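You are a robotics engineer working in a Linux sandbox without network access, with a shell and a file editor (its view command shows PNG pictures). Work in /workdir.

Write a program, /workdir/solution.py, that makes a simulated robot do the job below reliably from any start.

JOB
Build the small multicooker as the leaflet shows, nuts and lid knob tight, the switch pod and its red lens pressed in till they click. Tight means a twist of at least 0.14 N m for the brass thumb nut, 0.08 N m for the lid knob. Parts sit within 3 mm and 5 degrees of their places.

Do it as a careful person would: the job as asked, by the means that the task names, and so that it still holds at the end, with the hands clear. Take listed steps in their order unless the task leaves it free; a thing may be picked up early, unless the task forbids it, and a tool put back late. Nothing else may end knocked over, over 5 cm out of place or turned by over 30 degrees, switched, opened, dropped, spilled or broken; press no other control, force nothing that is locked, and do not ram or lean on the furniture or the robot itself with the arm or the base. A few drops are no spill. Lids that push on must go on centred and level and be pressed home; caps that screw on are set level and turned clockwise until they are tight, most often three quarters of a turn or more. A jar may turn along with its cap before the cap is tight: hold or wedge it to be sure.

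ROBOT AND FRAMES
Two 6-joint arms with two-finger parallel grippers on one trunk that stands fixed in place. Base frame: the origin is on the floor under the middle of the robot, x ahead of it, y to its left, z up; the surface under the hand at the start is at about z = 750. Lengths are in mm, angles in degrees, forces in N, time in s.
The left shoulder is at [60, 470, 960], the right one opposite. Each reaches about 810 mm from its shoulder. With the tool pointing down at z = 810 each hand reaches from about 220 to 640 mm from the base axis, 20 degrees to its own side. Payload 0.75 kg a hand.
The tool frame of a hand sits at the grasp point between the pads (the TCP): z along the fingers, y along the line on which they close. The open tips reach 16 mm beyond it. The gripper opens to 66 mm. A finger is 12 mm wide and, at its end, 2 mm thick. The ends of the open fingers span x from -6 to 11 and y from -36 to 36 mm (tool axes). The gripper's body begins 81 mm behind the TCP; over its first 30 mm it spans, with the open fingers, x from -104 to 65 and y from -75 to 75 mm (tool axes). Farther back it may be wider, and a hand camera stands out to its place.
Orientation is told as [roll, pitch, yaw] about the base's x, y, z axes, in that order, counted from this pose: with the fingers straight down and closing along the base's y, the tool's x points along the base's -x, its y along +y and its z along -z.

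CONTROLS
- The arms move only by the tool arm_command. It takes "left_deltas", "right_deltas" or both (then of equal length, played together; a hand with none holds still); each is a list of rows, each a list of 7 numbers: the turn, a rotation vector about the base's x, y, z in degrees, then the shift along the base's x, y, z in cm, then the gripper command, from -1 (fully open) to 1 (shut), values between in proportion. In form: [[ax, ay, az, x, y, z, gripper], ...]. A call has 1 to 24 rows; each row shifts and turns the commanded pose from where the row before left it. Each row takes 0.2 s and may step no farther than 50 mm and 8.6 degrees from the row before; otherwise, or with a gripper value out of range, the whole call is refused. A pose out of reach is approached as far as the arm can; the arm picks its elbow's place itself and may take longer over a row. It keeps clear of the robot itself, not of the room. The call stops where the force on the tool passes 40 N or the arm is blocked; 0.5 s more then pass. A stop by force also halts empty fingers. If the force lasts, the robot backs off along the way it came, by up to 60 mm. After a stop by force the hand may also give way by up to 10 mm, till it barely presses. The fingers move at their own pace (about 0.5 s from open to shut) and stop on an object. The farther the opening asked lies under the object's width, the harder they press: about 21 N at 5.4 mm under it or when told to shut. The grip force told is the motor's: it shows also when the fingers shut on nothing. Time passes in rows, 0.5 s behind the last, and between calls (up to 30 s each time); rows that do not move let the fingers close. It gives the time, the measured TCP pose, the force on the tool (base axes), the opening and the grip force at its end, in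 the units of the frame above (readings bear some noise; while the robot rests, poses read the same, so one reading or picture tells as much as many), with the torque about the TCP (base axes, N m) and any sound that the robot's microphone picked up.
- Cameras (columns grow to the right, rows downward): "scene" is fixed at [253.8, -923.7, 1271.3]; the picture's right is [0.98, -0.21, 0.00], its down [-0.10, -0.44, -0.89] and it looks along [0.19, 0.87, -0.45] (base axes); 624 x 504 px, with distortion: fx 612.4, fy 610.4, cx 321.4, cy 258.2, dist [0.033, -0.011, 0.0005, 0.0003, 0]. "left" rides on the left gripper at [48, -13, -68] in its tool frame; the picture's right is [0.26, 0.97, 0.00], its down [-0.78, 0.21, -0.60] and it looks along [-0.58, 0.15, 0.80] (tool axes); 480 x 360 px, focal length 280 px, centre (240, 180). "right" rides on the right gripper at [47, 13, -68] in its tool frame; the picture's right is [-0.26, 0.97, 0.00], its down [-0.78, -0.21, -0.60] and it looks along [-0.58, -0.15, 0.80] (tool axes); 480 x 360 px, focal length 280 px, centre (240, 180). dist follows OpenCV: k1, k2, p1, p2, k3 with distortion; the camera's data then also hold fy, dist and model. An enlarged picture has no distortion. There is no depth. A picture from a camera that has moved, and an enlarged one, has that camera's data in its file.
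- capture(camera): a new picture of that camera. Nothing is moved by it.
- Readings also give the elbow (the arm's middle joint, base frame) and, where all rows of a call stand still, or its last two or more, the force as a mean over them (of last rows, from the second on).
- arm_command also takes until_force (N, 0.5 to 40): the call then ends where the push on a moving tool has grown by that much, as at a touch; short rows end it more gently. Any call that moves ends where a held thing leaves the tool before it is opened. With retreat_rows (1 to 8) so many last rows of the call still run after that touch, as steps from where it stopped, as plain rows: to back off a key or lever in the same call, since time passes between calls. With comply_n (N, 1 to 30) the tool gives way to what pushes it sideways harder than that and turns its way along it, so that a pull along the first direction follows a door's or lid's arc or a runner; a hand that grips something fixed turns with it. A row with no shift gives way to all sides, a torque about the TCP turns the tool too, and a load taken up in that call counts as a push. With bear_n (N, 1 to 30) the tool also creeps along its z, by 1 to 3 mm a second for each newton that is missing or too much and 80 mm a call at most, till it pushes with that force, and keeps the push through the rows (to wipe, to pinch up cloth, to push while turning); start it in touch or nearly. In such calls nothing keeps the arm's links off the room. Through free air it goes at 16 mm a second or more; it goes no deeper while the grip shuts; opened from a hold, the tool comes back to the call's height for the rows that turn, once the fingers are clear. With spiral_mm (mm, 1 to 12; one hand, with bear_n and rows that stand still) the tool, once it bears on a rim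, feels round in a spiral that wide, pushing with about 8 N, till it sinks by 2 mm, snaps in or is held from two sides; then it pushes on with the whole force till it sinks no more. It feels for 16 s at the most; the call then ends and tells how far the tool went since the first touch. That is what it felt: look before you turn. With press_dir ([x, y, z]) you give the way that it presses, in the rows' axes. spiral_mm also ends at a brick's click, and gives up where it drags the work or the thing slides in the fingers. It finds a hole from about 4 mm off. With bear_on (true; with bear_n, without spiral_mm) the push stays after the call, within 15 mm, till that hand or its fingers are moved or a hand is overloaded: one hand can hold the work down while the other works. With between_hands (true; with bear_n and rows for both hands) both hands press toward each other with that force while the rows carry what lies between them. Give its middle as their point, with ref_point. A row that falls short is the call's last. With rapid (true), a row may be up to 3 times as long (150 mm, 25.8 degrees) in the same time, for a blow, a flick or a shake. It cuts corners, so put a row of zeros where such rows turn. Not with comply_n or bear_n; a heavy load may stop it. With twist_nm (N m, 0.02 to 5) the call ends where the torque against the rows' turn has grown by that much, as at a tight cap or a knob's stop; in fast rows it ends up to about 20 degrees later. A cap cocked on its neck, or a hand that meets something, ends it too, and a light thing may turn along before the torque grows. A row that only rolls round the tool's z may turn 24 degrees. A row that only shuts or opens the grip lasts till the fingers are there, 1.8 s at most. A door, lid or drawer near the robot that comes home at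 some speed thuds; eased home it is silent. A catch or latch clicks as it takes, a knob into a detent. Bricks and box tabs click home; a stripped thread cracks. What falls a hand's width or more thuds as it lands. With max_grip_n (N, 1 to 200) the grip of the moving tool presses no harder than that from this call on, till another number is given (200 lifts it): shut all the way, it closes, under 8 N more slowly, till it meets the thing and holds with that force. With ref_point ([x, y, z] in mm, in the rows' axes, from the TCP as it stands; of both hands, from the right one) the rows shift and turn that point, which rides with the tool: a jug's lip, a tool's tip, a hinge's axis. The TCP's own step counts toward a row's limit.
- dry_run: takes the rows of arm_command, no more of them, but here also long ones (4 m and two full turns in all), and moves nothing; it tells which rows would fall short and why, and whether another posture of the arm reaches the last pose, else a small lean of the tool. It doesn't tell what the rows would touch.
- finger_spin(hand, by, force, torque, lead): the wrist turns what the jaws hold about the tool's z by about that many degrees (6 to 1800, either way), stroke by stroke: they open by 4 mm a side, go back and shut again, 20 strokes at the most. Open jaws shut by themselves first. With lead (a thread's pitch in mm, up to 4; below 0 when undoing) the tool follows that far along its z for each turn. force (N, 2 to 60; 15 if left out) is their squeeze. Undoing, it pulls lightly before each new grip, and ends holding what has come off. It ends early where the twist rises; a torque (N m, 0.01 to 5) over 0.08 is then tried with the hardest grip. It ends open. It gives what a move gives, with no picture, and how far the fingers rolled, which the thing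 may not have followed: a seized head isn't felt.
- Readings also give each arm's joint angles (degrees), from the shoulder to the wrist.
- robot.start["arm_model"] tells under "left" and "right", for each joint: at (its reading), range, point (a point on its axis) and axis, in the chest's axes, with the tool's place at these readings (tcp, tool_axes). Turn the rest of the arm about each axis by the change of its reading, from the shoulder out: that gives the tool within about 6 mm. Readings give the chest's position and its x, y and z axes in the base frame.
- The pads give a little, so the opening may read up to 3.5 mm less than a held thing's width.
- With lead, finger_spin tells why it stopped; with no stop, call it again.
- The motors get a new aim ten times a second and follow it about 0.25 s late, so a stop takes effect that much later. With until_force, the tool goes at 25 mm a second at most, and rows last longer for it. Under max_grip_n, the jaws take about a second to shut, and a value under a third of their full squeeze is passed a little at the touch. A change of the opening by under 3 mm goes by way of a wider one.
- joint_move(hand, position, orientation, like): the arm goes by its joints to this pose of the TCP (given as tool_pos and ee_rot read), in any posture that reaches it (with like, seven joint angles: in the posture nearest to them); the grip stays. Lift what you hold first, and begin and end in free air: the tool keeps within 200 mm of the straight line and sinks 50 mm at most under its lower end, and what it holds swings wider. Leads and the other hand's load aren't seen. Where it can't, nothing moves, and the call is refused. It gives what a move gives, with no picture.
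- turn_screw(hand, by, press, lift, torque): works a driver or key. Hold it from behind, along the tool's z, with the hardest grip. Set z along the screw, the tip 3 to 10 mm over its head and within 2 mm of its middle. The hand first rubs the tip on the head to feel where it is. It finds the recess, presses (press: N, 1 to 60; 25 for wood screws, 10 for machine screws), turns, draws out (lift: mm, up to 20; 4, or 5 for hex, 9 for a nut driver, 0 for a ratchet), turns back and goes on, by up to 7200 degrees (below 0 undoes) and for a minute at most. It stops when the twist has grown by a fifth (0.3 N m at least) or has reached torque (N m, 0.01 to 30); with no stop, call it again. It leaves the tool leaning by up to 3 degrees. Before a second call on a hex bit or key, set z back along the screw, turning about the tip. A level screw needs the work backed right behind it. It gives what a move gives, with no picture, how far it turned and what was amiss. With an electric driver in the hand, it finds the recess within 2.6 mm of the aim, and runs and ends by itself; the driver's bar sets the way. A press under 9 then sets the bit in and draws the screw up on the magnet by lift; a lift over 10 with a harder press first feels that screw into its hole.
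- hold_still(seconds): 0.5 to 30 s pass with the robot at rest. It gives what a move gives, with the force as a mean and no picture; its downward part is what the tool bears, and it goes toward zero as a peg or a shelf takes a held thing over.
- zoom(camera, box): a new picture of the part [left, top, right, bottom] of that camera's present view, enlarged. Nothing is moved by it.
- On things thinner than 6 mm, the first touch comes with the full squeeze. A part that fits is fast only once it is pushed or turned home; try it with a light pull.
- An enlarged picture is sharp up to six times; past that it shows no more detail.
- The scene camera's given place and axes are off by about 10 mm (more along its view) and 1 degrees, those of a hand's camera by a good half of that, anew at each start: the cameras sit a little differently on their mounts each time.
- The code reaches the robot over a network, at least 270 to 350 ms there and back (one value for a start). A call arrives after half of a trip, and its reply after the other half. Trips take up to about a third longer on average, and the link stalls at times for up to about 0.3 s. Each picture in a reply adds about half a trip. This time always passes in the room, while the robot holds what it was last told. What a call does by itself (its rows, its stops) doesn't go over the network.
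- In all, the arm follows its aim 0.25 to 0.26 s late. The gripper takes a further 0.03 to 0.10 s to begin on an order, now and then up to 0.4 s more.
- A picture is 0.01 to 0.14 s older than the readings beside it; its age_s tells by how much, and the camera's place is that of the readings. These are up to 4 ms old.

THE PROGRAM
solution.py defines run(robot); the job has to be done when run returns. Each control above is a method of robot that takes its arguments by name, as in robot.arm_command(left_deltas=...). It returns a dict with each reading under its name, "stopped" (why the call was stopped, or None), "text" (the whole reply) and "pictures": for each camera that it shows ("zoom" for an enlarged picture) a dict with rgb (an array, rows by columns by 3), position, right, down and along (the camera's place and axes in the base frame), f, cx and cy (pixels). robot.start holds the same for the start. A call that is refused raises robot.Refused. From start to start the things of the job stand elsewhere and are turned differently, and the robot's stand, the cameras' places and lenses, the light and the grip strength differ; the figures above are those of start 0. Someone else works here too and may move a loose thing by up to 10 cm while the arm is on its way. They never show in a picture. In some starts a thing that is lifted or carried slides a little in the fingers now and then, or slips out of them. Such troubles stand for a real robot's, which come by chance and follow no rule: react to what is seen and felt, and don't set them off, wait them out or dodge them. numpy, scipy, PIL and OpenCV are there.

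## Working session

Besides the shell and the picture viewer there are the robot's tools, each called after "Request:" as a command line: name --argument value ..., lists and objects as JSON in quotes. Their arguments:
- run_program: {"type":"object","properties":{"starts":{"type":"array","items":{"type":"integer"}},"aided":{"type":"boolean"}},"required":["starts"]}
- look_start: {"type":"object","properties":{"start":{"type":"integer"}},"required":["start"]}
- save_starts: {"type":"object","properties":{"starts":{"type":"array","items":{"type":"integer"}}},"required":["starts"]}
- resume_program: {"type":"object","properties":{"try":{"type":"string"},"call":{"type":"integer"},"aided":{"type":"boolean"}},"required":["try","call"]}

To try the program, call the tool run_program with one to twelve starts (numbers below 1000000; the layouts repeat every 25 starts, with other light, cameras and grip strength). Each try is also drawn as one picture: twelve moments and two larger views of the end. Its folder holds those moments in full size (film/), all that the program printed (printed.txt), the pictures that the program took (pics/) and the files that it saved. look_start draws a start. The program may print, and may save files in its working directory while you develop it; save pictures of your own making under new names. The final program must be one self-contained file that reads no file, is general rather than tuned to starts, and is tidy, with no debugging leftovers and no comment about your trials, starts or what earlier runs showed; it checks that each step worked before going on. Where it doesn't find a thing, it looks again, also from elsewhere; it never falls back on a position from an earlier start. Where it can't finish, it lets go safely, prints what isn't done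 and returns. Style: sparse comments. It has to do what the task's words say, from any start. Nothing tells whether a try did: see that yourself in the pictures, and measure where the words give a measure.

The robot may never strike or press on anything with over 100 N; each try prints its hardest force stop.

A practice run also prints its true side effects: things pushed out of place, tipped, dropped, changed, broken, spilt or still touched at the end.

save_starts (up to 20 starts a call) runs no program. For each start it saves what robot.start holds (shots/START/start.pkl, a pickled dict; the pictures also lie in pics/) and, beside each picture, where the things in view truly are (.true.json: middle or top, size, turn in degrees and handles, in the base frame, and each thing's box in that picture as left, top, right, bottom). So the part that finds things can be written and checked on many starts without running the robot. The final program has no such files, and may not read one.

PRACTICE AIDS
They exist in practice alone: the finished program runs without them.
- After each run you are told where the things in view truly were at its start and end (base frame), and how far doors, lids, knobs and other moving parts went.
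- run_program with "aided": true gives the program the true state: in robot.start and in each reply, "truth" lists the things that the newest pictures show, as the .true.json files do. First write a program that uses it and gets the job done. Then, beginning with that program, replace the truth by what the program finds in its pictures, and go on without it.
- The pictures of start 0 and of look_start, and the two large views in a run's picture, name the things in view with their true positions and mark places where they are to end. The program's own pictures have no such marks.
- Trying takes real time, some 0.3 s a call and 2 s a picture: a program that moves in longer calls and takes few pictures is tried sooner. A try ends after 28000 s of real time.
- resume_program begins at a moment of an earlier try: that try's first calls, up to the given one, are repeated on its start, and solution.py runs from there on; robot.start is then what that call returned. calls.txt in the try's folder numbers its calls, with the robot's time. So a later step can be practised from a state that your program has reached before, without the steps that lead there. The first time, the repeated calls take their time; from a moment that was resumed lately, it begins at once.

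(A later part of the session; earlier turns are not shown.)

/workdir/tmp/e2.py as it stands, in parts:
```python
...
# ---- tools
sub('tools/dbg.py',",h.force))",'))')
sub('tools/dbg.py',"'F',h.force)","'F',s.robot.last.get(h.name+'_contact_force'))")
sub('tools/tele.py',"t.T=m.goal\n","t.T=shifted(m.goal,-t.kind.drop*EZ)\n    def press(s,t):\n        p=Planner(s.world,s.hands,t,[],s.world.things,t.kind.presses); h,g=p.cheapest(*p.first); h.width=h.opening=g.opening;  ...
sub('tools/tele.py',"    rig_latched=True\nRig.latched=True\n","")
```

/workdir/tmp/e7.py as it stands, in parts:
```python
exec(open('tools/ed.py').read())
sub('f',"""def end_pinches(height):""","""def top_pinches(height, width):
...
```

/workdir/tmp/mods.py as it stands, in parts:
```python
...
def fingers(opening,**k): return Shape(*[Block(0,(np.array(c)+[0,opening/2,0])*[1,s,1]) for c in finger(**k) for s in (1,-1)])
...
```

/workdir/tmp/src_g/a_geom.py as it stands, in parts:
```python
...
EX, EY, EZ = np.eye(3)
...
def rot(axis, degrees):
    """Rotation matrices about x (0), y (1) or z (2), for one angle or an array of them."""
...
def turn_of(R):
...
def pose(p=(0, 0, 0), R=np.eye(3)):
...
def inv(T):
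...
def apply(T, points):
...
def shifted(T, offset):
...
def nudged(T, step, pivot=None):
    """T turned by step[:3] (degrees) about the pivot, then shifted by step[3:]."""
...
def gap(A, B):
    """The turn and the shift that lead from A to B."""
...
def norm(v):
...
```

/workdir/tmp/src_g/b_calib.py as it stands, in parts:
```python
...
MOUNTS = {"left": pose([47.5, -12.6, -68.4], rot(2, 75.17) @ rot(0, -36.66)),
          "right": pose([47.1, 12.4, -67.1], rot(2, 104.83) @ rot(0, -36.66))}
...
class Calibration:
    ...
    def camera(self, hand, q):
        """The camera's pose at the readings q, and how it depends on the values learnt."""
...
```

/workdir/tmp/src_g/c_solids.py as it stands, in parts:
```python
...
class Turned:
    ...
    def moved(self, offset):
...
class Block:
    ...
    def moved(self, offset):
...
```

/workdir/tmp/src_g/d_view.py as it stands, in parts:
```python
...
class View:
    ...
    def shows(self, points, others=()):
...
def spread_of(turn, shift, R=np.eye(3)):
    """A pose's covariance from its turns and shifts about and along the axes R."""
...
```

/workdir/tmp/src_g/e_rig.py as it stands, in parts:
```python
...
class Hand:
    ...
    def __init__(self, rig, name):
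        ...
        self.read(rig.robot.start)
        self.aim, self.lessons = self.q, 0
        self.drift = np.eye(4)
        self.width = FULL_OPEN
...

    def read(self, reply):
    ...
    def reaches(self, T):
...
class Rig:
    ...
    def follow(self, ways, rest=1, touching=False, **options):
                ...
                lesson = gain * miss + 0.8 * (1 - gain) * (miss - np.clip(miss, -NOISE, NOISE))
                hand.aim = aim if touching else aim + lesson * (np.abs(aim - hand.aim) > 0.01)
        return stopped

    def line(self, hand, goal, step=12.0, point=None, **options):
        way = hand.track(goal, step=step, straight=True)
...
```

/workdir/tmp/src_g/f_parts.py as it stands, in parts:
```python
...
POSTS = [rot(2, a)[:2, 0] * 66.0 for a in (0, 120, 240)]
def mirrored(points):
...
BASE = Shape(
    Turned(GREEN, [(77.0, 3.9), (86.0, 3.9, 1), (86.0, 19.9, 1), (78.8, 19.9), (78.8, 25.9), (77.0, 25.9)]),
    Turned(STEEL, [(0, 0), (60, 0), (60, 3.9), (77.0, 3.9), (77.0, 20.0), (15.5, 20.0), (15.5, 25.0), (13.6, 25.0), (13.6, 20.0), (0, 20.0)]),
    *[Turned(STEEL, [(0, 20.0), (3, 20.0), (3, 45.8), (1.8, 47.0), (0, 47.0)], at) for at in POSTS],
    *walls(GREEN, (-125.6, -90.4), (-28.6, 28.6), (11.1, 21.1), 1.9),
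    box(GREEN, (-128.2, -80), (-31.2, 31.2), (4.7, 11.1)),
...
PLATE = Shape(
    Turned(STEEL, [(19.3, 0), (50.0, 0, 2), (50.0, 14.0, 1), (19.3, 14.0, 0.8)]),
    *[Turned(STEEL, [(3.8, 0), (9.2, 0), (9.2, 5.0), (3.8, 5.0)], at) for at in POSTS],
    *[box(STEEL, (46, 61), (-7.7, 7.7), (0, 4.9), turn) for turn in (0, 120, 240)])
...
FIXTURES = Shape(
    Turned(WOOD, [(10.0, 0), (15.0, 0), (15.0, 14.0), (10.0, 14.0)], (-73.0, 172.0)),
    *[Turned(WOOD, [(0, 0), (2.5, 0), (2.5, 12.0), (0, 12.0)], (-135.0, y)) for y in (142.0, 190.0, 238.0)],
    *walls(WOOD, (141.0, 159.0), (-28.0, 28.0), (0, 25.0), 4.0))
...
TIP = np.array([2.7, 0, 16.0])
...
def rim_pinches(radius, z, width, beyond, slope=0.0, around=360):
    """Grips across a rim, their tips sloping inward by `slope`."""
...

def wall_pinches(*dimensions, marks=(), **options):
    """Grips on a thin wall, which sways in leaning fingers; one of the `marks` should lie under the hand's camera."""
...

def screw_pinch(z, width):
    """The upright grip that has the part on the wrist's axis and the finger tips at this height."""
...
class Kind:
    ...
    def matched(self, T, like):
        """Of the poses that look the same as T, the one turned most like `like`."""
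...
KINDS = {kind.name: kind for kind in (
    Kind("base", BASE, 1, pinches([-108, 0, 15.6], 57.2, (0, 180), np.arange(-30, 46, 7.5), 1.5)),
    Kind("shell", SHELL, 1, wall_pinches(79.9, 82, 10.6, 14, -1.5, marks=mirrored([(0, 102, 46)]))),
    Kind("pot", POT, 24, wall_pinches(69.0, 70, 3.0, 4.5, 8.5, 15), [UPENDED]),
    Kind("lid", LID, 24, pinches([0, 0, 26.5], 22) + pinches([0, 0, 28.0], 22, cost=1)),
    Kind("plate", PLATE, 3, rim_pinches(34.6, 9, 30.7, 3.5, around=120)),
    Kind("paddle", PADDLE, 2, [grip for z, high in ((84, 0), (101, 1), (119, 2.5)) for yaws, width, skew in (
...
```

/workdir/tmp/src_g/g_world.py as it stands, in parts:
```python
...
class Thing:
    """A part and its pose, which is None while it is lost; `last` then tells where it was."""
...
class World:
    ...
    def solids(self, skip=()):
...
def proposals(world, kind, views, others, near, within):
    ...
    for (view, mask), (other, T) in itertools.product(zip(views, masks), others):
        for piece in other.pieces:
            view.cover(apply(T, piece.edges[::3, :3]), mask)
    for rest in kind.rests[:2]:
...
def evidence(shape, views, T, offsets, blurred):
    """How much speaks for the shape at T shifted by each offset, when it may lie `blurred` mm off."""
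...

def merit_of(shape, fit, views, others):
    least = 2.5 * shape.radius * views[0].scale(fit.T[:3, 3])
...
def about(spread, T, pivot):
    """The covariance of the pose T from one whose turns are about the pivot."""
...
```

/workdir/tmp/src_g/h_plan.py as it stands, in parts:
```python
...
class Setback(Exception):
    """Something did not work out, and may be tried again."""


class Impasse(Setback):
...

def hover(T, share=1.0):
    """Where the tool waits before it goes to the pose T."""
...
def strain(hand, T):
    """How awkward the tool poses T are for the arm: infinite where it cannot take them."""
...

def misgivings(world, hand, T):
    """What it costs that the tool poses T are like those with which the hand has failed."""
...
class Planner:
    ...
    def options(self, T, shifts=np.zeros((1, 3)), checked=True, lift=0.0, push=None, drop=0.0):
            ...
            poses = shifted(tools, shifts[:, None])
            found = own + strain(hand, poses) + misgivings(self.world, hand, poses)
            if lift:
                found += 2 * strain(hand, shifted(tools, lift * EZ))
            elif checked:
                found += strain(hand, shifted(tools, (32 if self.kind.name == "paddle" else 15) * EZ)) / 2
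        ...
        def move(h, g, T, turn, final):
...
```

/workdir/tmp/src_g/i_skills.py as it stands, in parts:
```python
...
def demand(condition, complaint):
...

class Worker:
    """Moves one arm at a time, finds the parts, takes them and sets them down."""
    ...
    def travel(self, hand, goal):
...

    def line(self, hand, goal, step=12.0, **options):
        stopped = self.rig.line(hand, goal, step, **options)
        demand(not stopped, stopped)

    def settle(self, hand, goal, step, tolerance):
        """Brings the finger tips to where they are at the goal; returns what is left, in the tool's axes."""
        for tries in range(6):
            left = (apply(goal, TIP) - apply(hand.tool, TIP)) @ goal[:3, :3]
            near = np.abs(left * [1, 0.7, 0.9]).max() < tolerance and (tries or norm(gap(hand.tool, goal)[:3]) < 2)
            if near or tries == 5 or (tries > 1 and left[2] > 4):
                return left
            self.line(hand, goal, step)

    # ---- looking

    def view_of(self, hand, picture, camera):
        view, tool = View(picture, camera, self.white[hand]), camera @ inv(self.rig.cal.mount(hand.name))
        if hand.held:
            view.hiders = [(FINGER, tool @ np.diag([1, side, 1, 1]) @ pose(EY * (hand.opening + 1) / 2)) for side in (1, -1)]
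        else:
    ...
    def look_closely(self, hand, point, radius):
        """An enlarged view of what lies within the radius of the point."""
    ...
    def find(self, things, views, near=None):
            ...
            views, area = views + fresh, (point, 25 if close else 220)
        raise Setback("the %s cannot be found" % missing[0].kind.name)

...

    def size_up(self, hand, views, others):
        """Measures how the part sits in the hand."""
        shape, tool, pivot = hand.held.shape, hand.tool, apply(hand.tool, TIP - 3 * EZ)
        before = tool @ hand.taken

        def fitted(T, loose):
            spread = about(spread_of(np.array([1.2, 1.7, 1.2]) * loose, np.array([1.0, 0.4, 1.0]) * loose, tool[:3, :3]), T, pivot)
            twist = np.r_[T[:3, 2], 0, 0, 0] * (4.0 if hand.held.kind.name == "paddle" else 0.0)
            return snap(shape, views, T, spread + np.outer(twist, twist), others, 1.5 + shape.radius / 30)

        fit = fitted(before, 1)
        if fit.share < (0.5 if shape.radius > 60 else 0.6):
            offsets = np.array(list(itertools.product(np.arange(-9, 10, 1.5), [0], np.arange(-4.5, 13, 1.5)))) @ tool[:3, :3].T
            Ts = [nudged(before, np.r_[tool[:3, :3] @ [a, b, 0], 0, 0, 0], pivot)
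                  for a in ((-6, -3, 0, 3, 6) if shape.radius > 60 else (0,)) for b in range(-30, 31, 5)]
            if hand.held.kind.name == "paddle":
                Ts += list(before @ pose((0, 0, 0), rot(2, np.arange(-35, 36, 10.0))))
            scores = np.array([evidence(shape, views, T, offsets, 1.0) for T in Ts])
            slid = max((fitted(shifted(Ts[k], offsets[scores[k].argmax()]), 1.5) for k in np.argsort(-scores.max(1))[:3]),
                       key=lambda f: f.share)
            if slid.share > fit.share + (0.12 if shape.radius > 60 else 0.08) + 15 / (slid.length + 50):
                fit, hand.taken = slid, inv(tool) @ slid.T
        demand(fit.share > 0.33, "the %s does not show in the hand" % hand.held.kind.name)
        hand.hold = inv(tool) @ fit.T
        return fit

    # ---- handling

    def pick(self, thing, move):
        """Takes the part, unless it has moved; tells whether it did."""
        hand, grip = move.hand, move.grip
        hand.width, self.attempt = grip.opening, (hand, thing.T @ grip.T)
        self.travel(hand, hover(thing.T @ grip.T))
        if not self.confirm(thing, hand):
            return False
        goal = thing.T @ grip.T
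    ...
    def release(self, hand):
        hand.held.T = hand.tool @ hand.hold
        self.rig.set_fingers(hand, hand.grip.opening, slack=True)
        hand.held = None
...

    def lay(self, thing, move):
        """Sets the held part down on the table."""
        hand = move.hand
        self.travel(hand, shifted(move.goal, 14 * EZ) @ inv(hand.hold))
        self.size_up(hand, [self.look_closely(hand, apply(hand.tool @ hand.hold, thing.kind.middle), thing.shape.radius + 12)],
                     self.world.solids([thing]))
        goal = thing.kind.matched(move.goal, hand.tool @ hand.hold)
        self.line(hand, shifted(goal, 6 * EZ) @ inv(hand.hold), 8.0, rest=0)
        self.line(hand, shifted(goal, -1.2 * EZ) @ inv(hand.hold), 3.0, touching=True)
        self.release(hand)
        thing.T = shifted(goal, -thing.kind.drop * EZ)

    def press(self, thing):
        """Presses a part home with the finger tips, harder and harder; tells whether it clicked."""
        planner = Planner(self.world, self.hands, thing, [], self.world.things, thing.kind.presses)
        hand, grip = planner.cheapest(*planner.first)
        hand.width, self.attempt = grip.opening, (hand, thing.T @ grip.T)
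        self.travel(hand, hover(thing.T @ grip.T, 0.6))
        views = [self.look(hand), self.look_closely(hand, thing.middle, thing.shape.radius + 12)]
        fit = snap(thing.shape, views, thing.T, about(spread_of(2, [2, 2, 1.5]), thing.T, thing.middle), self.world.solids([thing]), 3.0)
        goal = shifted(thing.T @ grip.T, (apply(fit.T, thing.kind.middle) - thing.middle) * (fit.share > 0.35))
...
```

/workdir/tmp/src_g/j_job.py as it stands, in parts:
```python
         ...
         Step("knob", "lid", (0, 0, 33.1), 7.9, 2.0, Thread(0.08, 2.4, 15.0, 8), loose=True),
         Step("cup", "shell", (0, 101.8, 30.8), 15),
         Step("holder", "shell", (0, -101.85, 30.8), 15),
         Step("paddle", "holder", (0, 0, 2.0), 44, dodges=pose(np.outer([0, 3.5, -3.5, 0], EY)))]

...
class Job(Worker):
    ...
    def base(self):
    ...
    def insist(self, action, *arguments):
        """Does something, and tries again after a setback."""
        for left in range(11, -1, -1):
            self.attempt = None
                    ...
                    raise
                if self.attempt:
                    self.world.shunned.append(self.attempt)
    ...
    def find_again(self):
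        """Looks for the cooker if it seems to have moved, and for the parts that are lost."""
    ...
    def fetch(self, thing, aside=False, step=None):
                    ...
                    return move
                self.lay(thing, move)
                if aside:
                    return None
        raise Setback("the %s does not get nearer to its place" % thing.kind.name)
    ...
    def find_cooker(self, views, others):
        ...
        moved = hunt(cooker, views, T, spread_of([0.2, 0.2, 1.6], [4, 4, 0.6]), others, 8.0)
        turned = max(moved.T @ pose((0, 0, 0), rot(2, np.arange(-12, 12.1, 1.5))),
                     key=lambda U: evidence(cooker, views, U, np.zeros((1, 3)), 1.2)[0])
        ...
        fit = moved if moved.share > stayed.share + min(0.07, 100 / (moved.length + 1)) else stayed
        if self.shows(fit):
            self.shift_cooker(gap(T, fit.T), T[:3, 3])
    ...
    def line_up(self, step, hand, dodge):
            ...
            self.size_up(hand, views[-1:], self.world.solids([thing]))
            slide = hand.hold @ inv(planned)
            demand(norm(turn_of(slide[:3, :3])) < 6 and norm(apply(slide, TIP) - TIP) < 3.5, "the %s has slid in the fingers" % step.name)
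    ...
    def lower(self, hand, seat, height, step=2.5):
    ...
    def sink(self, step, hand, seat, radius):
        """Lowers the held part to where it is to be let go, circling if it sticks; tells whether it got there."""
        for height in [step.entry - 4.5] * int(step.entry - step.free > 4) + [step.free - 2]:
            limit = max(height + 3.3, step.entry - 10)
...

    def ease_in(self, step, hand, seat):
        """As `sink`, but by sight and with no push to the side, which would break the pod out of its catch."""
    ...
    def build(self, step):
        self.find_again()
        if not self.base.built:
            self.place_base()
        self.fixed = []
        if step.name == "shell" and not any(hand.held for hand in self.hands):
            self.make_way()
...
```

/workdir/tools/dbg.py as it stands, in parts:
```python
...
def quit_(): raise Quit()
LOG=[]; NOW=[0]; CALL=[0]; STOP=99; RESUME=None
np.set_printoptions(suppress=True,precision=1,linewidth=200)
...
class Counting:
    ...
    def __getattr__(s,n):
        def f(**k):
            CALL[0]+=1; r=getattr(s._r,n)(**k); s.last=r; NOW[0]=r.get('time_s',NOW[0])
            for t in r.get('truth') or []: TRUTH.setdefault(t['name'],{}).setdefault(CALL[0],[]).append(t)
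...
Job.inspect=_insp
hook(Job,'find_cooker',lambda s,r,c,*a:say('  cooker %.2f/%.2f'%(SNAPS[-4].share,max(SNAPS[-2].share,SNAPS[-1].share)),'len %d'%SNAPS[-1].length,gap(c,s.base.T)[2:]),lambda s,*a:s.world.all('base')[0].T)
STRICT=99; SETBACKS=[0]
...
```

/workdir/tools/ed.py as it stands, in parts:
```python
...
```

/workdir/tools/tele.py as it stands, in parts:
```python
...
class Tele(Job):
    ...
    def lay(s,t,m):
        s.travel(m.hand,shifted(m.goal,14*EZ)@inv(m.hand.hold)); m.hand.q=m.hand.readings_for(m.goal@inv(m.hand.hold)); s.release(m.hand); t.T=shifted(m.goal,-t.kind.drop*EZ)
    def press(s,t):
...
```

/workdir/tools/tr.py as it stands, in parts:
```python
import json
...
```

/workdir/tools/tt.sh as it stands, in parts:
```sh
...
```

```bash
cd /workdir && cat > tmp/e1.py <<'EOF'
exec(open('tools/ed.py').read())
# rig: lessons can be unlearnt
sub('e','''        self.aim, self.lessons = self.q, 0
        self.drift''','''        self.aim, self.lessons, self.learnt = self.q, 0, np.zeros(6)
        self.drift''')
sub('e','''                hand.aim = aim if touching else aim + lesson * (np.abs(aim - hand.aim) > 0.01)
''','''                lesson *= (np.abs(aim - hand.aim) > 0.01) * (not touching)
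                hand.aim, hand.learnt = aim + lesson, hand.learnt + lesson
''')
between('i','    def line(self','    # ---- looking\n','''    def line(self, hand, goal, step=12.0, **options):
        demand(hand.held is None or hand.reaches(goal), "a pose is out of reach")
        stopped = self.rig.line(hand, goal, step, **options)
        demand(not stopped, stopped)

    def settle(self, hand, goal, step, tolerance):
        """Brings the finger tips to where they are at the goal; returns what is left, in the tool's axes."""
        learnt = hand.learnt
        for tries in range(6):
            left = (apply(goal, TIP) - apply(hand.tool, TIP)) @ goal[:3, :3]
            if tries > 1 and norm(left) > 6:
                hand.aim = hand.aim - (hand.learnt - learnt)
                raise Setback("something is in the way of the %s hand" % hand.name)
            near = np.abs(left * [1, 0.7, 0.9]).max() < tolerance and (tries or norm(gap(hand.tool, goal)[:3]) < 2)
            if near or tries == 5 or (tries > 1 and left[2] > 4):
                return left
            self.line(hand, goal, step)

''')
between('i','    def size_up(self','    # ---- handling','''    def size_up(self, hand, views, others):
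        """Measures how the part sits in the hand."""
        kind, shape, tool, pivot = hand.held.kind, hand.held.shape, hand.tool, apply(hand.tool, TIP - 3 * EZ)
        before = tool @ hand.taken

        def fitted(T, loose):
            spread = about(spread_of(np.array([1.2, 1.7, 1.2]) * loose, np.array([1.0, 0.4, 1.0]) * loose, tool[:3, :3]), T, pivot)
            twist = np.r_[T[:3, 2], 0, 0, 0] * (4.0 if kind.name == "paddle" else 0.0)
            return snap(shape, views, T, spread + np.outer(twist, twist), others, 1.5 + shape.radius / 30)

        fit = fitted(before, 1)
        if kind.name == "pot":
            # Too little of its rim shows to tell a slide.
            hand.hold = inv(tool) @ (fit.T if fit.share > 0.45 else before)
            return fit
        if fit.share < (0.5 if shape.radius > 60 else 0.6):
            offsets = np.array(list(itertools.product(np.arange(-9, 10, 1.5), [0], np.arange(-4.5, 13, 1.5)))) @ tool[:3, :3].T
            Ts = [nudged(before, np.r_[tool[:3, :3] @ [a, b, 0], 0, 0, 0], pivot)
                  for a in ((-6, -3, 0, 3, 6) if shape.radius > 60 else (0,)) for b in range(-50, 51, 5) if abs(b) < 31 or kind.name == "paddle"]
            if kind.name == "paddle":
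                Ts += list(before @ pose((0, 0, 0), rot(2, np.arange(-35, 36, 10.0))))
            scores = np.array([evidence(shape, views, T, offsets, 1.0) for T in Ts])
            slid = max((fitted(shifted(Ts[k], offsets[scores[k].argmax()]), 1.5) for k in np.argsort(-scores.max(1))[:3]),
                       key=lambda f: f.share)
            if slid.share > fit.share + (0.12 if shape.radius > 60 else 0.08) + 15 / (slid.length + 50):
                fit, hand.taken = slid, inv(tool) @ slid.T
        if kind.name in ("plate", "shell"):
            turned = fitted(spun(shape, views, fit.T), 1)
            if outdoes(turned, fit):
                fit, hand.taken = turned, inv(tool) @ turned.T
        demand(fit.share > 0.33, "the %s does not show in the hand" % kind.name)
        hand.hold = inv(tool) @ fit.T
        return fit

''')
sub('g','''def merit_of(''','''def spun(shape, views, T):
    """The pose T, turned a little about its own axis to where most speaks for it."""
    return max(T @ pose((0, 0, 0), rot(2, np.arange(-12, 12.1, 1.5))), key=lambda U: evidence(shape, views, U, np.zeros((1, 3)), 1.2)[0])


def outdoes(fit, other):
    """Whether clearly more of the fit's lines lie on edges, by share and by length."""
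    margin = min(0.07, 100 / (fit.length + 1))
    return fit.share > other.share + margin and (fit.share - margin / 2) * fit.length > other.share * other.length


def merit_of(''')
between('j','''        turned = max(moved.T @''','''        if self.shows(fit):''','''        turned = snap(cooker, views, spun(cooker, views, moved.T), spread_of([0.2, 0.2, 1.5], [1.5, 1.5, 0.6]), others, 1.6)
        fit = max([stayed] + [f for f in (moved, turned) if outdoes(f, stayed)], key=lambda f: f.share)
''')
between('i','    def lay(self','    def press(self','''    def lay(self, thing, move):
        """Sets the held part down on the table, unless it has slid in the fingers; tells whether it did."""
        hand, planned, radius = move.hand, move.hand.hold, thing.shape.radius
        overs = shifted(move.goal, np.linspace(12 + 0.3 * radius, 14, 4)[:, None] * EZ) @ inv(planned)
        self.travel(hand, overs[np.argmax(np.r_[strain(hand, overs[:-1]) < 12, True])])
        self.size_up(hand, [self.look_closely(hand, apply(hand.tool @ planned, thing.kind.middle), radius + 12)], self.world.solids([thing]))
        if has_slid(hand.hold, planned):
            return False
        goal = thing.kind.matched(move.goal, hand.tool @ hand.hold)
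        self.line(hand, shifted(goal, 6 * EZ) @ inv(hand.hold), 8.0, rest=0)
        self.line(hand, shifted(goal, -1.2 * EZ) @ inv(hand.hold), 3.0, touching=True)
        miss = gap(goal, hand.tool @ hand.hold)[3:]
        demand(norm(miss) < 10, "the %s does not get down to the table" % thing.kind.name)
        self.release(hand)
        thing.T = shifted(goal, np.r_[miss[:2], -thing.kind.drop])
        if radius > 45:
            self.confirm(thing, hand)
        return True

''')
sub('i','''class Worker:''','''def has_slid(hold, planned):
    slide = hold @ inv(planned)
    return norm(turn_of(slide[:3, :3])) > 6 or norm(apply(slide, TIP) - TIP) > 3.5


class Worker:''')
between('j','''            slide = hand.hold @ inv(planned)''','''            T = hand.tool @ hand.hold
            if look == 0:''','''            demand(not has_slid(hand.hold, planned), "the %s has slid in the fingers" % step.name)
''')
sub('j','''                self.lay(thing, move)
                if aside:
                    return None''','''                if self.lay(thing, move) and aside:
                    return None''')
# foreign part
sub('j','''        self.find_again()
        if not self.base.built:''','''        self.find_again()
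        for hand in self.hands:
            if hand.held and not (self.base.built and hand.held.kind.name == step.name):
                self.fetch(hand.held, True)
        if not self.base.built:''')
# lost parts
sub('g','''        for piece in other.pieces:
            view.cover''','''        for piece in other.pieces if near is None or other not in (BASE, PLATE) else ():
            view.cover''')
sub('h','''    """Something did not work out, and may be tried again."""
''','''    """Something did not work out, and may be tried again."""
    weight = 1
''')
sub('h','''def hover(T''','''class Missing(Setback):
    """A whole search has been in vain."""
    weight = 4


def hover(T''')
sub('i','''raise Setback("the %s cannot be found"''','''raise Missing("the %s cannot be found"''')
between('j','''        for left in range(11, -1, -1):''','''                if self.attempt:''','''        patience = 14
        while True:
            self.attempt = None
            try:
                return action(*arguments)
            except Exception as setback:
                print("Setback: %s" % setback)
                patience -= getattr(setback, "weight", 1)
                if patience <= 0:
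                    raise
''')
# seats
sub('j','(0, 101.8, 30.8), 15','(0, 101.8, 32.0), 14'); sub('j','(0, -101.85, 30.8), 15','(0, -101.85, 32.0), 14'); sub('j','(0, 0, 2.0), 44','(0, 0, 3.3), 42.7')
between('j','''        for height in [step.entry - 4.5]''','''    def ease_in''','''        for height in [*np.arange(step.entry - 4.5, step.free - 0.5, -15), step.free - 2]:
            limit = max(height + 3.3, step.entry - 10)
            reached = self.lower(hand, seat, height, 2.5 if height > step.entry - 15 else 5.0)
            if reached > min(limit, height + 8) and not self.rig.snapped:
                self.wiggle(hand, seat, max(height, reached - 3.5), radius)
                reached = self.lower(hand, seat, height)
            if reached > min(limit, height + 8) and not self.rig.snapped:
                return reached < limit
        return True

''')
# grips
between('f','def wall_pinches','def screw_pinch','''def wall_pinches(*dimensions, **options):
    """Grips on a thin wall, which sways in leaning fingers."""
    grips = rim_pinches(*dimensions, **options)
    for grip in grips:
        grip.cost = (np.degrees(np.arcsin(grip.T[2, 0])) / 7.5) ** 2
    return grips


def sighted(grips, marks, nearest):
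    """The grips, at a cost for those with none of the marks under the hand's camera."""
    for grip in grips:
        grip.cost += 5 * (not any(nearest < x < 60 and abs(y) < 50 for x, y, _ in apply(inv(grip.T), np.array(marks))))
    return grips


''')
sub('f','wall_pinches(79.9, 82, 10.6, 14, -1.5, marks=mirrored([(0, 102, 46)]))','sighted(wall_pinches(79.9, 82, 10.6, 14, -1.5), mirrored([(0, 102, 46)]), -16)')
sub('f','rim_pinches(34.6, 9, 30.7, 3.5, around=120))','sighted(rim_pinches(34.6, 9, 30.7, 3.5, around=120), [(*post, 5) for post in POSTS], 16))')
sub('h','''            found = own + strain(hand, poses) + misgivings(self.world, hand, poses)
            if lift:
                found += 2 * strain(hand, shifted(tools, lift * EZ))
''','''            found = own + strain(hand, poses) + misgivings(self.world, hand, poses)
            if lift:
                found += 2 * strain(hand, shifted(tools, lift * EZ)) + blindness(hand, inv(self.poses)[index, :3, 3])
''')
sub('h','''def misgivings(''','''def blindness(hand, points):
    """What it costs that these points in the tool's frame lie beyond the picture's top, or on the side that the camera sees badly."""
    _, down, ahead = apply(inv(MOUNTS[hand.name]), points).T
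    return (np.maximum(-down / ahead - 0.43, 0) / 0.14) ** 2 + 2 * (points[:, 1] * hand.chain.side > 50)


def misgivings(''')
sub('tools/dbg.py',"CALL[0]+=1; r=getattr","_tm.time()-T0<CAP or quit_(); CALL[0]+=1; r=getattr")
sub('tools/dbg.py',"STOP=99;","STOP=99; CAP=5200;")
sub('tools/dbg.py',"say('  cooker %.2f/%.2f'%(SNAPS[-4].share,max(SNAPS[-2].share,SNAPS[-1].share))","say('  cooker %.2f/%.2f'%(SNAPS[-4].share,max(SNAPS[-2].share,SNAPS[-1].share))")
sub('tools/tele.py',"t.T=shifted(m.goal,-t.kind.drop*EZ)","t.T=shifted(m.goal,-t.kind.drop*EZ); return True")
EOF
python tmp/e1.py && grep -n "def inv" -A6 src/a_geom.py && grep -n "MOUNTS" src/*.py | head -3 && cat tools/lg.py && grep -n "class Shape" -A25 src/c_solids.py
```

```text
49:def inv(T):
50-    R = np.swapaxes(T[..., :3, :3], -1, -2)
51-    return pose(-(R @ T[..., :3, 3:])[..., 0], R)
52-
53-
54-def apply(T, points):
55-    return np.asarray(points, float) @ np.swapaxes(T[..., :3, :3], -1, -2) + (
--
131:    def inverse(self, T):
132-        """Joint angles for the tool poses T; an arm too short gets an elbow angle under its limit."""
133-        R = T[..., :3, :3]
134-        d = T[..., :3, 3] - HAND * R[..., 2] - self.shoulder
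135-        reach = norm(d)
136-        bend = np.arccos(np.clip((reach ** 2 - UPPER ** 2 - FORE ** 2) / (2 * UPPER * FORE), -1, 1))
137-        upper = np.arctan2(norm(d[..., :2]), d[..., 2]) - np.arctan2(FORE * np.sin(bend), UPPER + FORE * np.cos(bend))
src/b_calib.py:6:MOUNTS = {"left": pose([47.5, -12.6, -68.4], rot(2, 75.17) @ rot(0, -36.66)),
src/b_calib.py:120:        return nudged(MOUNTS[hand], np.r_[x[10:12], 0, x[12:]])
src/h_plan.py:51:    _, down, ahead = apply(inv(MOUNTS[hand.name]), points).T
NAMES=[k.name for k in KINDS.values() for _ in range(COUNTS[k.name])]
def load_run(d):
    d=glob.glob('/workdir/runs/'+d)[0]; L=pickle.load(open(d+'/log.pkl','rb')); out={}
    st=sorted(glob.glob(d+'/state_*.pkl'),key=lambda f:int(f.split('_')[-1][:-4])); S=pickle.load(open(st[-1],'rb')) if st else None
    fs=[f for f in sorted(glob.glob(d+'/pics/*.png'),key=lambda f:int(os.path.basename(f).split('_')[0])) if not os.path.basename(f).startswith('000')]
    cs=[int(l.split()[0]) for l in open(d+'/calls.txt') if l.split()[-1] in ('capture','zoom')]
    m=dict(zip(cs[::-1],fs[::-1]))
    for e in L:
        if e['call'] in m: e['file']=m[e['call']]; e['dir']=d; out[e['call']]=e
    return out,S
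def pic_of(e): return dict(rgb=np.ascontiguousarray(cv2.imread(e['file'])[...,::-1]),f=e['f'],cx=e['middle'][0],cy=e['middle'][1])
def view_of(e):
    v=View(pic_of(e),e['camera'],e['white'])
    if e['held'] is not None: v.hiders=[(FINGER,e['tool']@np.diag([1,s,1,1])@pose(EY*(e['opening']+1)/2)) for s in (1,-1)]
    else:
        for c in finger_corners(e['opening'],2.): v.cover(apply(e['tool'],c))
    return v
def items_of(e,nxt=None):
    Ts=list((nxt or e)['things'] or [])
    if e['held'] is not None: Ts[e['held']]=e['tool']@(nxt if nxt and nxt['held']==e['held'] else e)['hold']
    return [(KINDS[n].shape,T) for n,T in zip(NAMES,Ts) if T is not None]
def tile(ims,cols,name='tmp/m.png'):
    ims=list(ims)+[ims[0]*0]*(-len(ims)%cols)
    cv2.imwrite('/workdir/'+name,np.vstack([np.hstack(ims[i:i+cols]) for i in range(0,len(ims),cols)])[...,::-1])
def label(im,t): cv2.putText(im,str(t),(5,20),0,.6,(255,255,0),2); return im
143:class Shape:
144-    """A rigid union of pieces."""
145-
146-    def __init__(self, *pieces):
147-        self.pieces = pieces
148-        edges = np.vstack([p.edges for p in pieces])
149-        self.points = np.vstack([edges[:, :3]] + [p.skin[:, :3] for p in pieces])
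150-        self.centre = (self.points.min(0) + self.points.max(0)) / 2
151-        self.radius = norm(self.points - self.centre).max()
152-        signs = np.array([(1, 1), (1, -1), (-1, 1)])
153-        free = np.array([self.distance(edges[:, :3] + 0.15 * (a * edges[:, 6:9] + b * edges[:, 9:12])) > 0
154-                         for a, b in signs])
155-        sharp = edges[:, 12] > 0
156-        edges[sharp, 6:12] *= np.repeat(signs[free.argmax(0)], 3, 1)[sharp]
157-        self.edges = np.c_[edges, free.sum(0) - 2][np.where(sharp, free.sum(0) % 2 == 1, free[0])]
158-        self.skin = np.vstack([p.skin for p in pieces])
159-        self.colours = np.concatenate([np.full(len(p.skin), p.colour) for p in pieces])
160-
161-    def distance(self, points, within=np.inf):
162-        """Signed distances of the points; those over `within` may be told as that."""
163-        found = np.zeros(len(points)) + within
164-        for piece in self.pieces:
165-            near = np.nonzero(norm(points - piece.centre) < piece.radius + within)[0]
166-            if len(near):
167-                found[near] = np.minimum(found[near], piece.distance(points[near]))
168-        return found
```

```bash
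cd /workdir && cat > tmp/t_su.py <<'EOF'
exec(open('/workdir/tools/dev.py').read())
import types,time
np.set_printoptions(precision=1)
for run in sys.argv[1:]:
    L,S=load_run(run)
    for c,e in L.items():
        if e['held'] is None or NAMES[e['held']] not in ('plate','shell','pot','paddle'): continue
        k=KINDS[NAMES[e['held']]]; h=types.SimpleNamespace(held=Thing(k),tool=e['tool'],taken=e['hold'],hold=e['hold'])
        others=[(FIXTURES,pose(S['origin']))]+[(KINDS[n].shape,T) for i,(n,T) in enumerate(zip(NAMES,e['things'])) if T is not None and i!=e['held']]
        t0=time.time()
        try: f=Worker.size_up(None,h,[view_of(e)],others); print(run,c,k.name,'%.2f len %d'%(f.share,f.length),gap(e['hold'],h.hold),'slid' if h.taken is not e['hold'] else '',has_slid(h.hold,e['hold']),'%.1fs'%(time.time()-t0))
        except Setback as x: print(run,c,k.name,x)
EOF
python tmp/t_su.py 045_start0 045_start2 045_start7 045_start9; timeout 400 tools/tt.sh 0 7 9 2
```

```text
045_start0 152 plate 0.69 len 1241 [ 0.4 -0.5 -0.7 -0.4  0.9 -1.3]  False 0.4s
045_start0 154 plate 0.73 len 1242 [-0.1  0.1  0.   0.   0.  -0. ]  False 0.4s
045_start0 159 plate 0.70 len 1230 [-0.2  0.7 -0.2  0.   0.   0. ]  False 0.4s
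045_start0 161 plate 0.69 len 1230 [-0.1  0.   0.   0.   0.  -0. ]  False 0.3s
045_start0 166 plate 0.66 len 1211 [-0.2  0.7 -0.   0.1  0.   0.1]  False 0.3s
045_start0 168 plate 0.70 len 1212 [-0.  0.  0.  0.  0. -0.]  False 0.3s
045_start0 173 plate 0.72 len 1165 [-0.   0.7 -0.1  0.1  0.   0.1]  False 0.3s
045_start0 175 plate 0.69 len 1165 [ 0.  0.  0.  0.  0. -0.]  False 0.3s
045_start0 182 plate 0.74 len 1153 [-0.6  0.2 -3.7  0.4  0.1  3.6]  True 0.3s
045_start0 185 plate 0.65 len 1152 [ 0.4 -0.4  0.  -0.1 -0.   0. ]  False 0.3s
045_start0 187 plate 0.66 len 1151 [-0.1  0.1 -0.  -0.   0.   0. ]  False 0.3s
045_start0 192 plate 0.63 len 1151 [ 0.   0.4 -0.3  0.   0.   0. ]  False 0.3s
045_start0 194 plate 0.65 len 1151 [ 0.1 -0.2 -0.  -0.1 -0.   0. ]  False 0.3s
045_start0 199 plate 0.64 len 1157 [ 0.1  0.8 -0.2  0.1 -0.  -0. ]  False 0.3s
045_start0 201 plate 0.64 len 1153 [-0.1  0.1 -0.  -0.   0.   0.1]  False 0.4s
045_start0 206 plate 0.63 len 1124 [-0.3  1.1 -0.3  0.1  0.   0.2]  False 0.4s
045_start0 208 plate 0.64 len 1126 [-1.  -0.2 -5.  -0.3  0.1  0.3]  False 0.3s
045_start0 210 plate 0.64 len 1139 [ 0.  -0.1 -0.  -0.   0.   0. ]  False 0.3s
045_start0 212 plate 0.67 len 1136 [-0.7 -1.3 -5.2 -0.5  0.1  0.2]  False 0.3s
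045_start0 220 plate 0.63 len 1121 [-0.   0.9 -0.3  0.2  0.  -0. ]  False 0.3s
045_start0 222 plate 0.62 len 1120 [-0.9 -0.3 -4.  -0.3  0.1  0.3]  False 0.4s
045_start0 227 plate 0.58 len 1113 [-0.8  0.4 -4.5 -0.2  0.1  0.2]  False 0.5s
045_start0 229 plate 0.63 len 1092 [-0.9 -0.4 -5.6 -0.3  0.1  0.3]  False 0.3s
045_start0 231 plate 0.61 len 1113 [-1.  -0.2 -4.  -0.3  0.1  0.2]  False 0.3s
045_start0 236 plate 0.62 len 1114 [-1.   0.1 -5.8 -0.2  0.1  0.2] slid False 0.3s
045_start0 238 plate 0.55 len 1064 [-0.   1.9  0.   0.4 -0.   0.3]  False 0.3s
045_start0 240 plate 0.61 len 1111 [-1.4 -0.2 -5.4 -0.3  0.1  0.4]  False 0.3s
045_start0 242 plate 0.62 len 1111 [-1.1 -0.1 -4.3 -0.3  0.1  0.2]  False 0.3s
045_start0 248 plate 0.58 len 1075 [-0.4  0.9 -2.   0.1  0.   0.2]  False 0.3s
045_start0 250 plate 0.63 len 1109 [-0.8 -0.5 -5.2 -0.3  0.1  0.2]  False 0.3s
045_start0 252 plate 0.64 len 1102 [-1.  -0.1 -5.5 -0.2  0.1  0.2] slid False 0.3s
045_start0 260 plate 0.66 len 1041 [ 0.1  0.3 -1.7 -0.1 -0.   0.2]  False 0.3s
045_start0 262 plate 0.70 len 1081 [-1.4 -0.3 -4.5 -0.2  0.2  0.2]  False 0.3s
045_start0 265 plate 0.66 len 1092 [-0.2  0.3  0.   0.1 -0.  -0.1]  False 0.3s
045_start0 267 plate 0.65 len 1092 [ 0.1 -0.1 -0.1  0.  -0.  -0.1]  False 0.4s
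045_start0 269 plate 0.65 len 1092 [-0.   0.  -0.   0.1 -0.  -0.1]  False 0.3s
045_start0 630 shell 0.57 len 1209 [-0.6  0.1  0.4  0.9  1.5 -0.7]  False 0.4s
045_start0 632 shell 0.56 len 1188 [-0.3  0.2 -0.4 -0.5 -0.  -0. ]  False 0.4s
045_start0 634 shell 0.66 len 1136 [-0.1 -1.3 -0.5 -1.7  0.1  0.5]  False 0.4s
045_start0 640 shell 0.56 len 1209 [-0.3  0.3  0.1  0.4  0.5  0.3]  False 0.4s
045_start0 642 shell 0.57 len 1165 [-0.2  0.4 -0.5 -0.7  0.   0. ]  False 0.4s
045_start0 644 shell 0.56 len 1210 [-0.  -0.1 -0.  -0.  -0.  -0.1]  False 0.4s
045_start0 754 pot 0.43 len 372 [-0. -0. -0.  0.  0. -0.]  False 0.1s
045_start0 756 pot 0.27 len 381 [-0. -0.  0. -0.  0. -0.]  False 0.1s
045_start0 758 pot 0.40 len 364 [ 0. -0.  0. -0.  0.  0.]  False 0.1s
045_start0 774 pot 0.64 len 601 [-2.   1.5  1.4  4.4  2.9  3.9]  False 0.1s
045_start0 776 pot 0.63 len 603 [-0.   0.3  0.2  0.7 -0.  -0.1]  False 0.1s
045_start0 778 pot 0.63 len 604 [ 0.1  0.5 -0.   0.6 -0.1  0.1]  False 0.1s
045_start0 780 pot 0.61 len 593 [ 0.   0.2  0.   0.4 -0.   0. ]  False 0.1s
045_start0 1061 paddle 0.76 len 552 [ 3.7 -1.6  3.  -3.5 -1.8  3.1]  False 0.1s
045_start0 1063 paddle 0.76 len 514 [-1.9 -3.9 -0.9 -3.8  1.3  5. ]  False 0.1s
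045_start0 1065 paddle 0.73 len 515 [ 0.6 -0.2  0.7 -0.1 -0.2 -0.1]  False 0.1s
045_start2 143 plate 0.66 len 1227 [ 0.3 -0.6  0.2 -0.8 -1.9  0.2]  False 0.4s
045_start2 145 plate 0.72 len 1229 [ 0.   0.1  0.   0.1 -0.1 -0.2]  False 0.4s
045_start2 501 shell 0.54 len 1036 [-0.2  0.8  0.4  0.9  0.5 -2.5]  False 0.4s
045_start2 503 shell 0.59 len 997 [-0.  -1.5  0.2 -0.3  0.1  0.1]  False 0.4s
045_start2 505 shell 0.62 len 1042 [-0.2  0.2 -0.4 -1.   0.6  1.5]  False 0.4s
045_start2 507 shell 0.61 len 993 [ 0.1 -1.4  0.4  0.  -0.1 -0.2]  False 0.4s
045_start2 608 pot 0.53 len 328 [ 0.1 -0.8 -1.4  1.2  0.5  1.3]  False 0.1s
045_start2 610 pot 0.50 len 326 [-0.2 -0.  -0.1  0.1  0.3  0.2]  False 0.1s
045_start2 612 pot 0.55 len 346 [-0.3 -0.1 -0.1  0.1  0.6 -0.1]  False 0.1s
045_start2 899 paddle 0.73 len 791 [-0.5 -1.9  0.3 -1.   0.9 -0.8]  False 0.1s
045_start2 901 paddle 0.71 len 794 [ 0.1 -0.1  0.3  0.  -0.1 -0.2]  False 0.1s
045_start2 903 paddle 0.71 len 794 [-0.   0.1 -0.1  0.2 -0.  -0.2]  False 0.1s
045_start2 922 paddle 0.75 len 347 [ 0.4  0.1 -0.6 -0.4 -0.8  0.4]  False 0.1s
045_start2 924 paddle 0.78 len 372 [-1.6  3.7 -0.   5.2  2.1 -0.6]  False 0.1s
045_start2 926 paddle 0.58 len 338 [-3.3  4.9 -0.1  4.6  3.9 -2.9]  False 0.1s
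045_start2 928 paddle 0.80 len 347 [-0.   0.   0.3  0.1  0.   0.2]  False 0.1s
045_start7 97 paddle 0.68 len 630 [ -0.1 -46.6   1.3 -12.8  -2.3 -69.3] slid True 0.9s
045_start7 218 plate 0.68 len 1294 [ 2.9  1.6  0.9  0.5  0.1 -4. ]  False 0.3s
045_start7 233 shell 0.48 len 834 [ 0.8 -0.5 -0.1 -1.1 -1.6 -1.3]  False 1.0s
045_start7 320 plate 0.59 len 953 [ 0.2 -0.2 -1.2  0.6 -2.  -0.3]  False 0.4s
045_start7 322 plate 0.56 len 922 [-0.2  0.1 -0.1  0.1 -0.1 -0.3]  False 0.3s
045_start7 324 plate 0.64 len 956 [ 0.  -0.1 -0.   0.2 -0.1 -0.5]  False 0.3s
045_start7 326 plate 0.60 len 946 [ 0.1 -0.   0.   0.1 -0.1 -0.1]  False 0.3s
045_start7 671 shell 0.65 len 1095 [-1.1 -0.2 -0.9 -1.8  1.6  1. ]  False 0.4s
045_start7 673 shell 0.60 len 1020 [ 0.1  0.2 -0.2 -0.3  0.1  0.2]  False 0.3s
045_start7 675 shell 0.66 len 1040 [-0.3 -0.9 -0.5 -1.7  0.3  0.8]  False 0.3s
045_start7 677 shell 0.69 len 1045 [ 0.1  0.2 -0.1 -0.  -0.  -0.1]  False 0.4s
045_start7 682 shell 0.65 len 1074 [-0.1  0.1 -0.2 -0.3  0.2  0.4]  False 0.4s
045_start7 684 shell 0.66 len 1105 [-0.   0.2 -0.2 -0.3  0.1  0.3]  False 0.4s
045_start7 686 shell 0.63 len 1085 [-0.1 -0.  -0.2 -0.4  0.2  0.5]  False 0.3s
045_start7 688 shell 0.64 len 1047 [ 0.2  0.2 -0.2 -0.2 -0.1 -0.3]  False 0.4s
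045_start7 694 shell 0.68 len 1037 [ 0.1 -0.   0.2  0.3  0.4  0.4]  False 0.3s
045_start7 696 shell 0.66 len 1016 [ 0.2  0.5 -0.5 -0.5  0.  -0. ]  False 0.3s
045_start7 769 pot 0.38 len 382 [-0.  0. -0.  0.  0.  0.]  False 0.1s
045_start7 771 pot 0.54 len 326 [-1.   0.7  0.2  0.7  1.4 -1.8]  False 0.1s
045_start7 773 pot 0.54 len 310 [-0.2  0.1 -0.2  0.5  0.3 -0.4]  False 0.1s
045_start7 903 pot 0.63 len 589 [ 0.8  1.  -0.6  0.4 -1.2 -1.6]  False 0.1s
045_start7 905 pot 0.62 len 595 [ 0.4  2.7  0.8  4.9 -0.6 -0.3]  False 0.1s
045_start7 907 pot 0.60 len 594 [ 0.3  0.6  0.1  1.  -0.5 -0.4]  False 0.1s
045_start7 909 pot 0.62 len 596 [ 0.4  2.7  0.8  5.  -0.6 -0.3]  False 0.1s
045_start9 193 plate 0.50 len 978 [ 1.6  0.2  0.4 -0.3 -0.2  0.2]  False 0.3s
045_start9 207 plate 0.68 len 1225 [-0.3 -1.  -0.3 -0.1  2.2  0.5]  False 0.3s
045_start9 209 plate 0.68 len 1230 [-0.   0.   0.   0.2  0.1 -0.2]  False 0.3s
045_start9 211 plate 0.68 len 1230 [-0.   0.   0.   0.1  0.1 -0.2]  False 0.4s
045_start9 486 pot 0.46 len 290 [-1.4 -0.3  2.1 -3.8  0.3 -2.2]  False 0.1s
045_start9 775 pot 0.51 len 547 [-4.9 -0.6  2.3  2.7  7.   5.2]  False 0.1s
045_start9 1355 shell 0.45 len 893 [-0.9  1.9  4.5  7.4  2.1 -0.5]  False 1.2s
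== start 0 ok origin [445.  29.] site [405.  89.] 12 missing [] 64s
   pot:r(t8>8 e83>51 sk8) 27
== start 9 ok origin [545.  29.] site [ 485. -166.] -24 missing [] 132s
   thermostat:r(t49>49 e38>68)>[393. -11.] pot:r(t9>8 e38>66 sk9)>[ 663. -291.] paddle:l(t75>19 e38>71)>[439. 417.] pot:r(t9>8 e67>98 sk9) knob:r(t45>45 e44>60)>[ 583. -504.] knob:r(t45>45 e65>66)>[ 433. -361.] cup:r(t8>8 e103>32) paddle:r(t45>45 e67>123) 35
== start 7 ok origin [445. -71.] site [ 395. -101.] 0 missing [] 169s
   paddle:r(t52>38 e65>51)>[551. 113.] spacer:l(t49>49 e42>65)>[623. 429.] nut:r(t45>45 e111>69)>[ 563. -491.] nut:r(t8>7 e34>101)>[ 433. -331.] pot:r(t9>8 e97>104 sk9) paddle:r(t45>45 e63>63) 32
== start 2 ok origin [395.  79.] site [345.  79.] 0 missing [] 92s
   nut:l(t45>45 e132>63)>[543. 169.] nut:r(t48>52 e119>82)>[ 423. -161.] pot:r(t8>8 e76>67 sk8) 26
```

```bash
cd /workdir && python - <<'EOF'
exec(open('tools/ed.py').read())
sub('i','''(4.0 if kind.name == "paddle" else 0.0)''','''{"paddle": 4.0, "plate": 3.0}.get(kind.name, 0.0)''')
EOF
cat tools/build.py; python tools/build.py tools/dbg.py STOP=1
```

```text
import sys,glob,base64
src=''.join(open(f).read() for f in sorted(glob.glob('/workdir/src/*.py')))
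for extra in sys.argv[1:]:
    if extra.endswith('.pkl'): src+='\nRESUME=%r\n'%base64.b64encode(open(extra,'rb').read())
    elif '=' in extra: src+='\n'+extra+'\n'
    else: src+='\n\n'+open(extra).read()
open('/workdir/solution.py','w').write(src)
compile(src,'solution.py','exec'); print(len(src.splitlines()),'lines')
2784 lines
```

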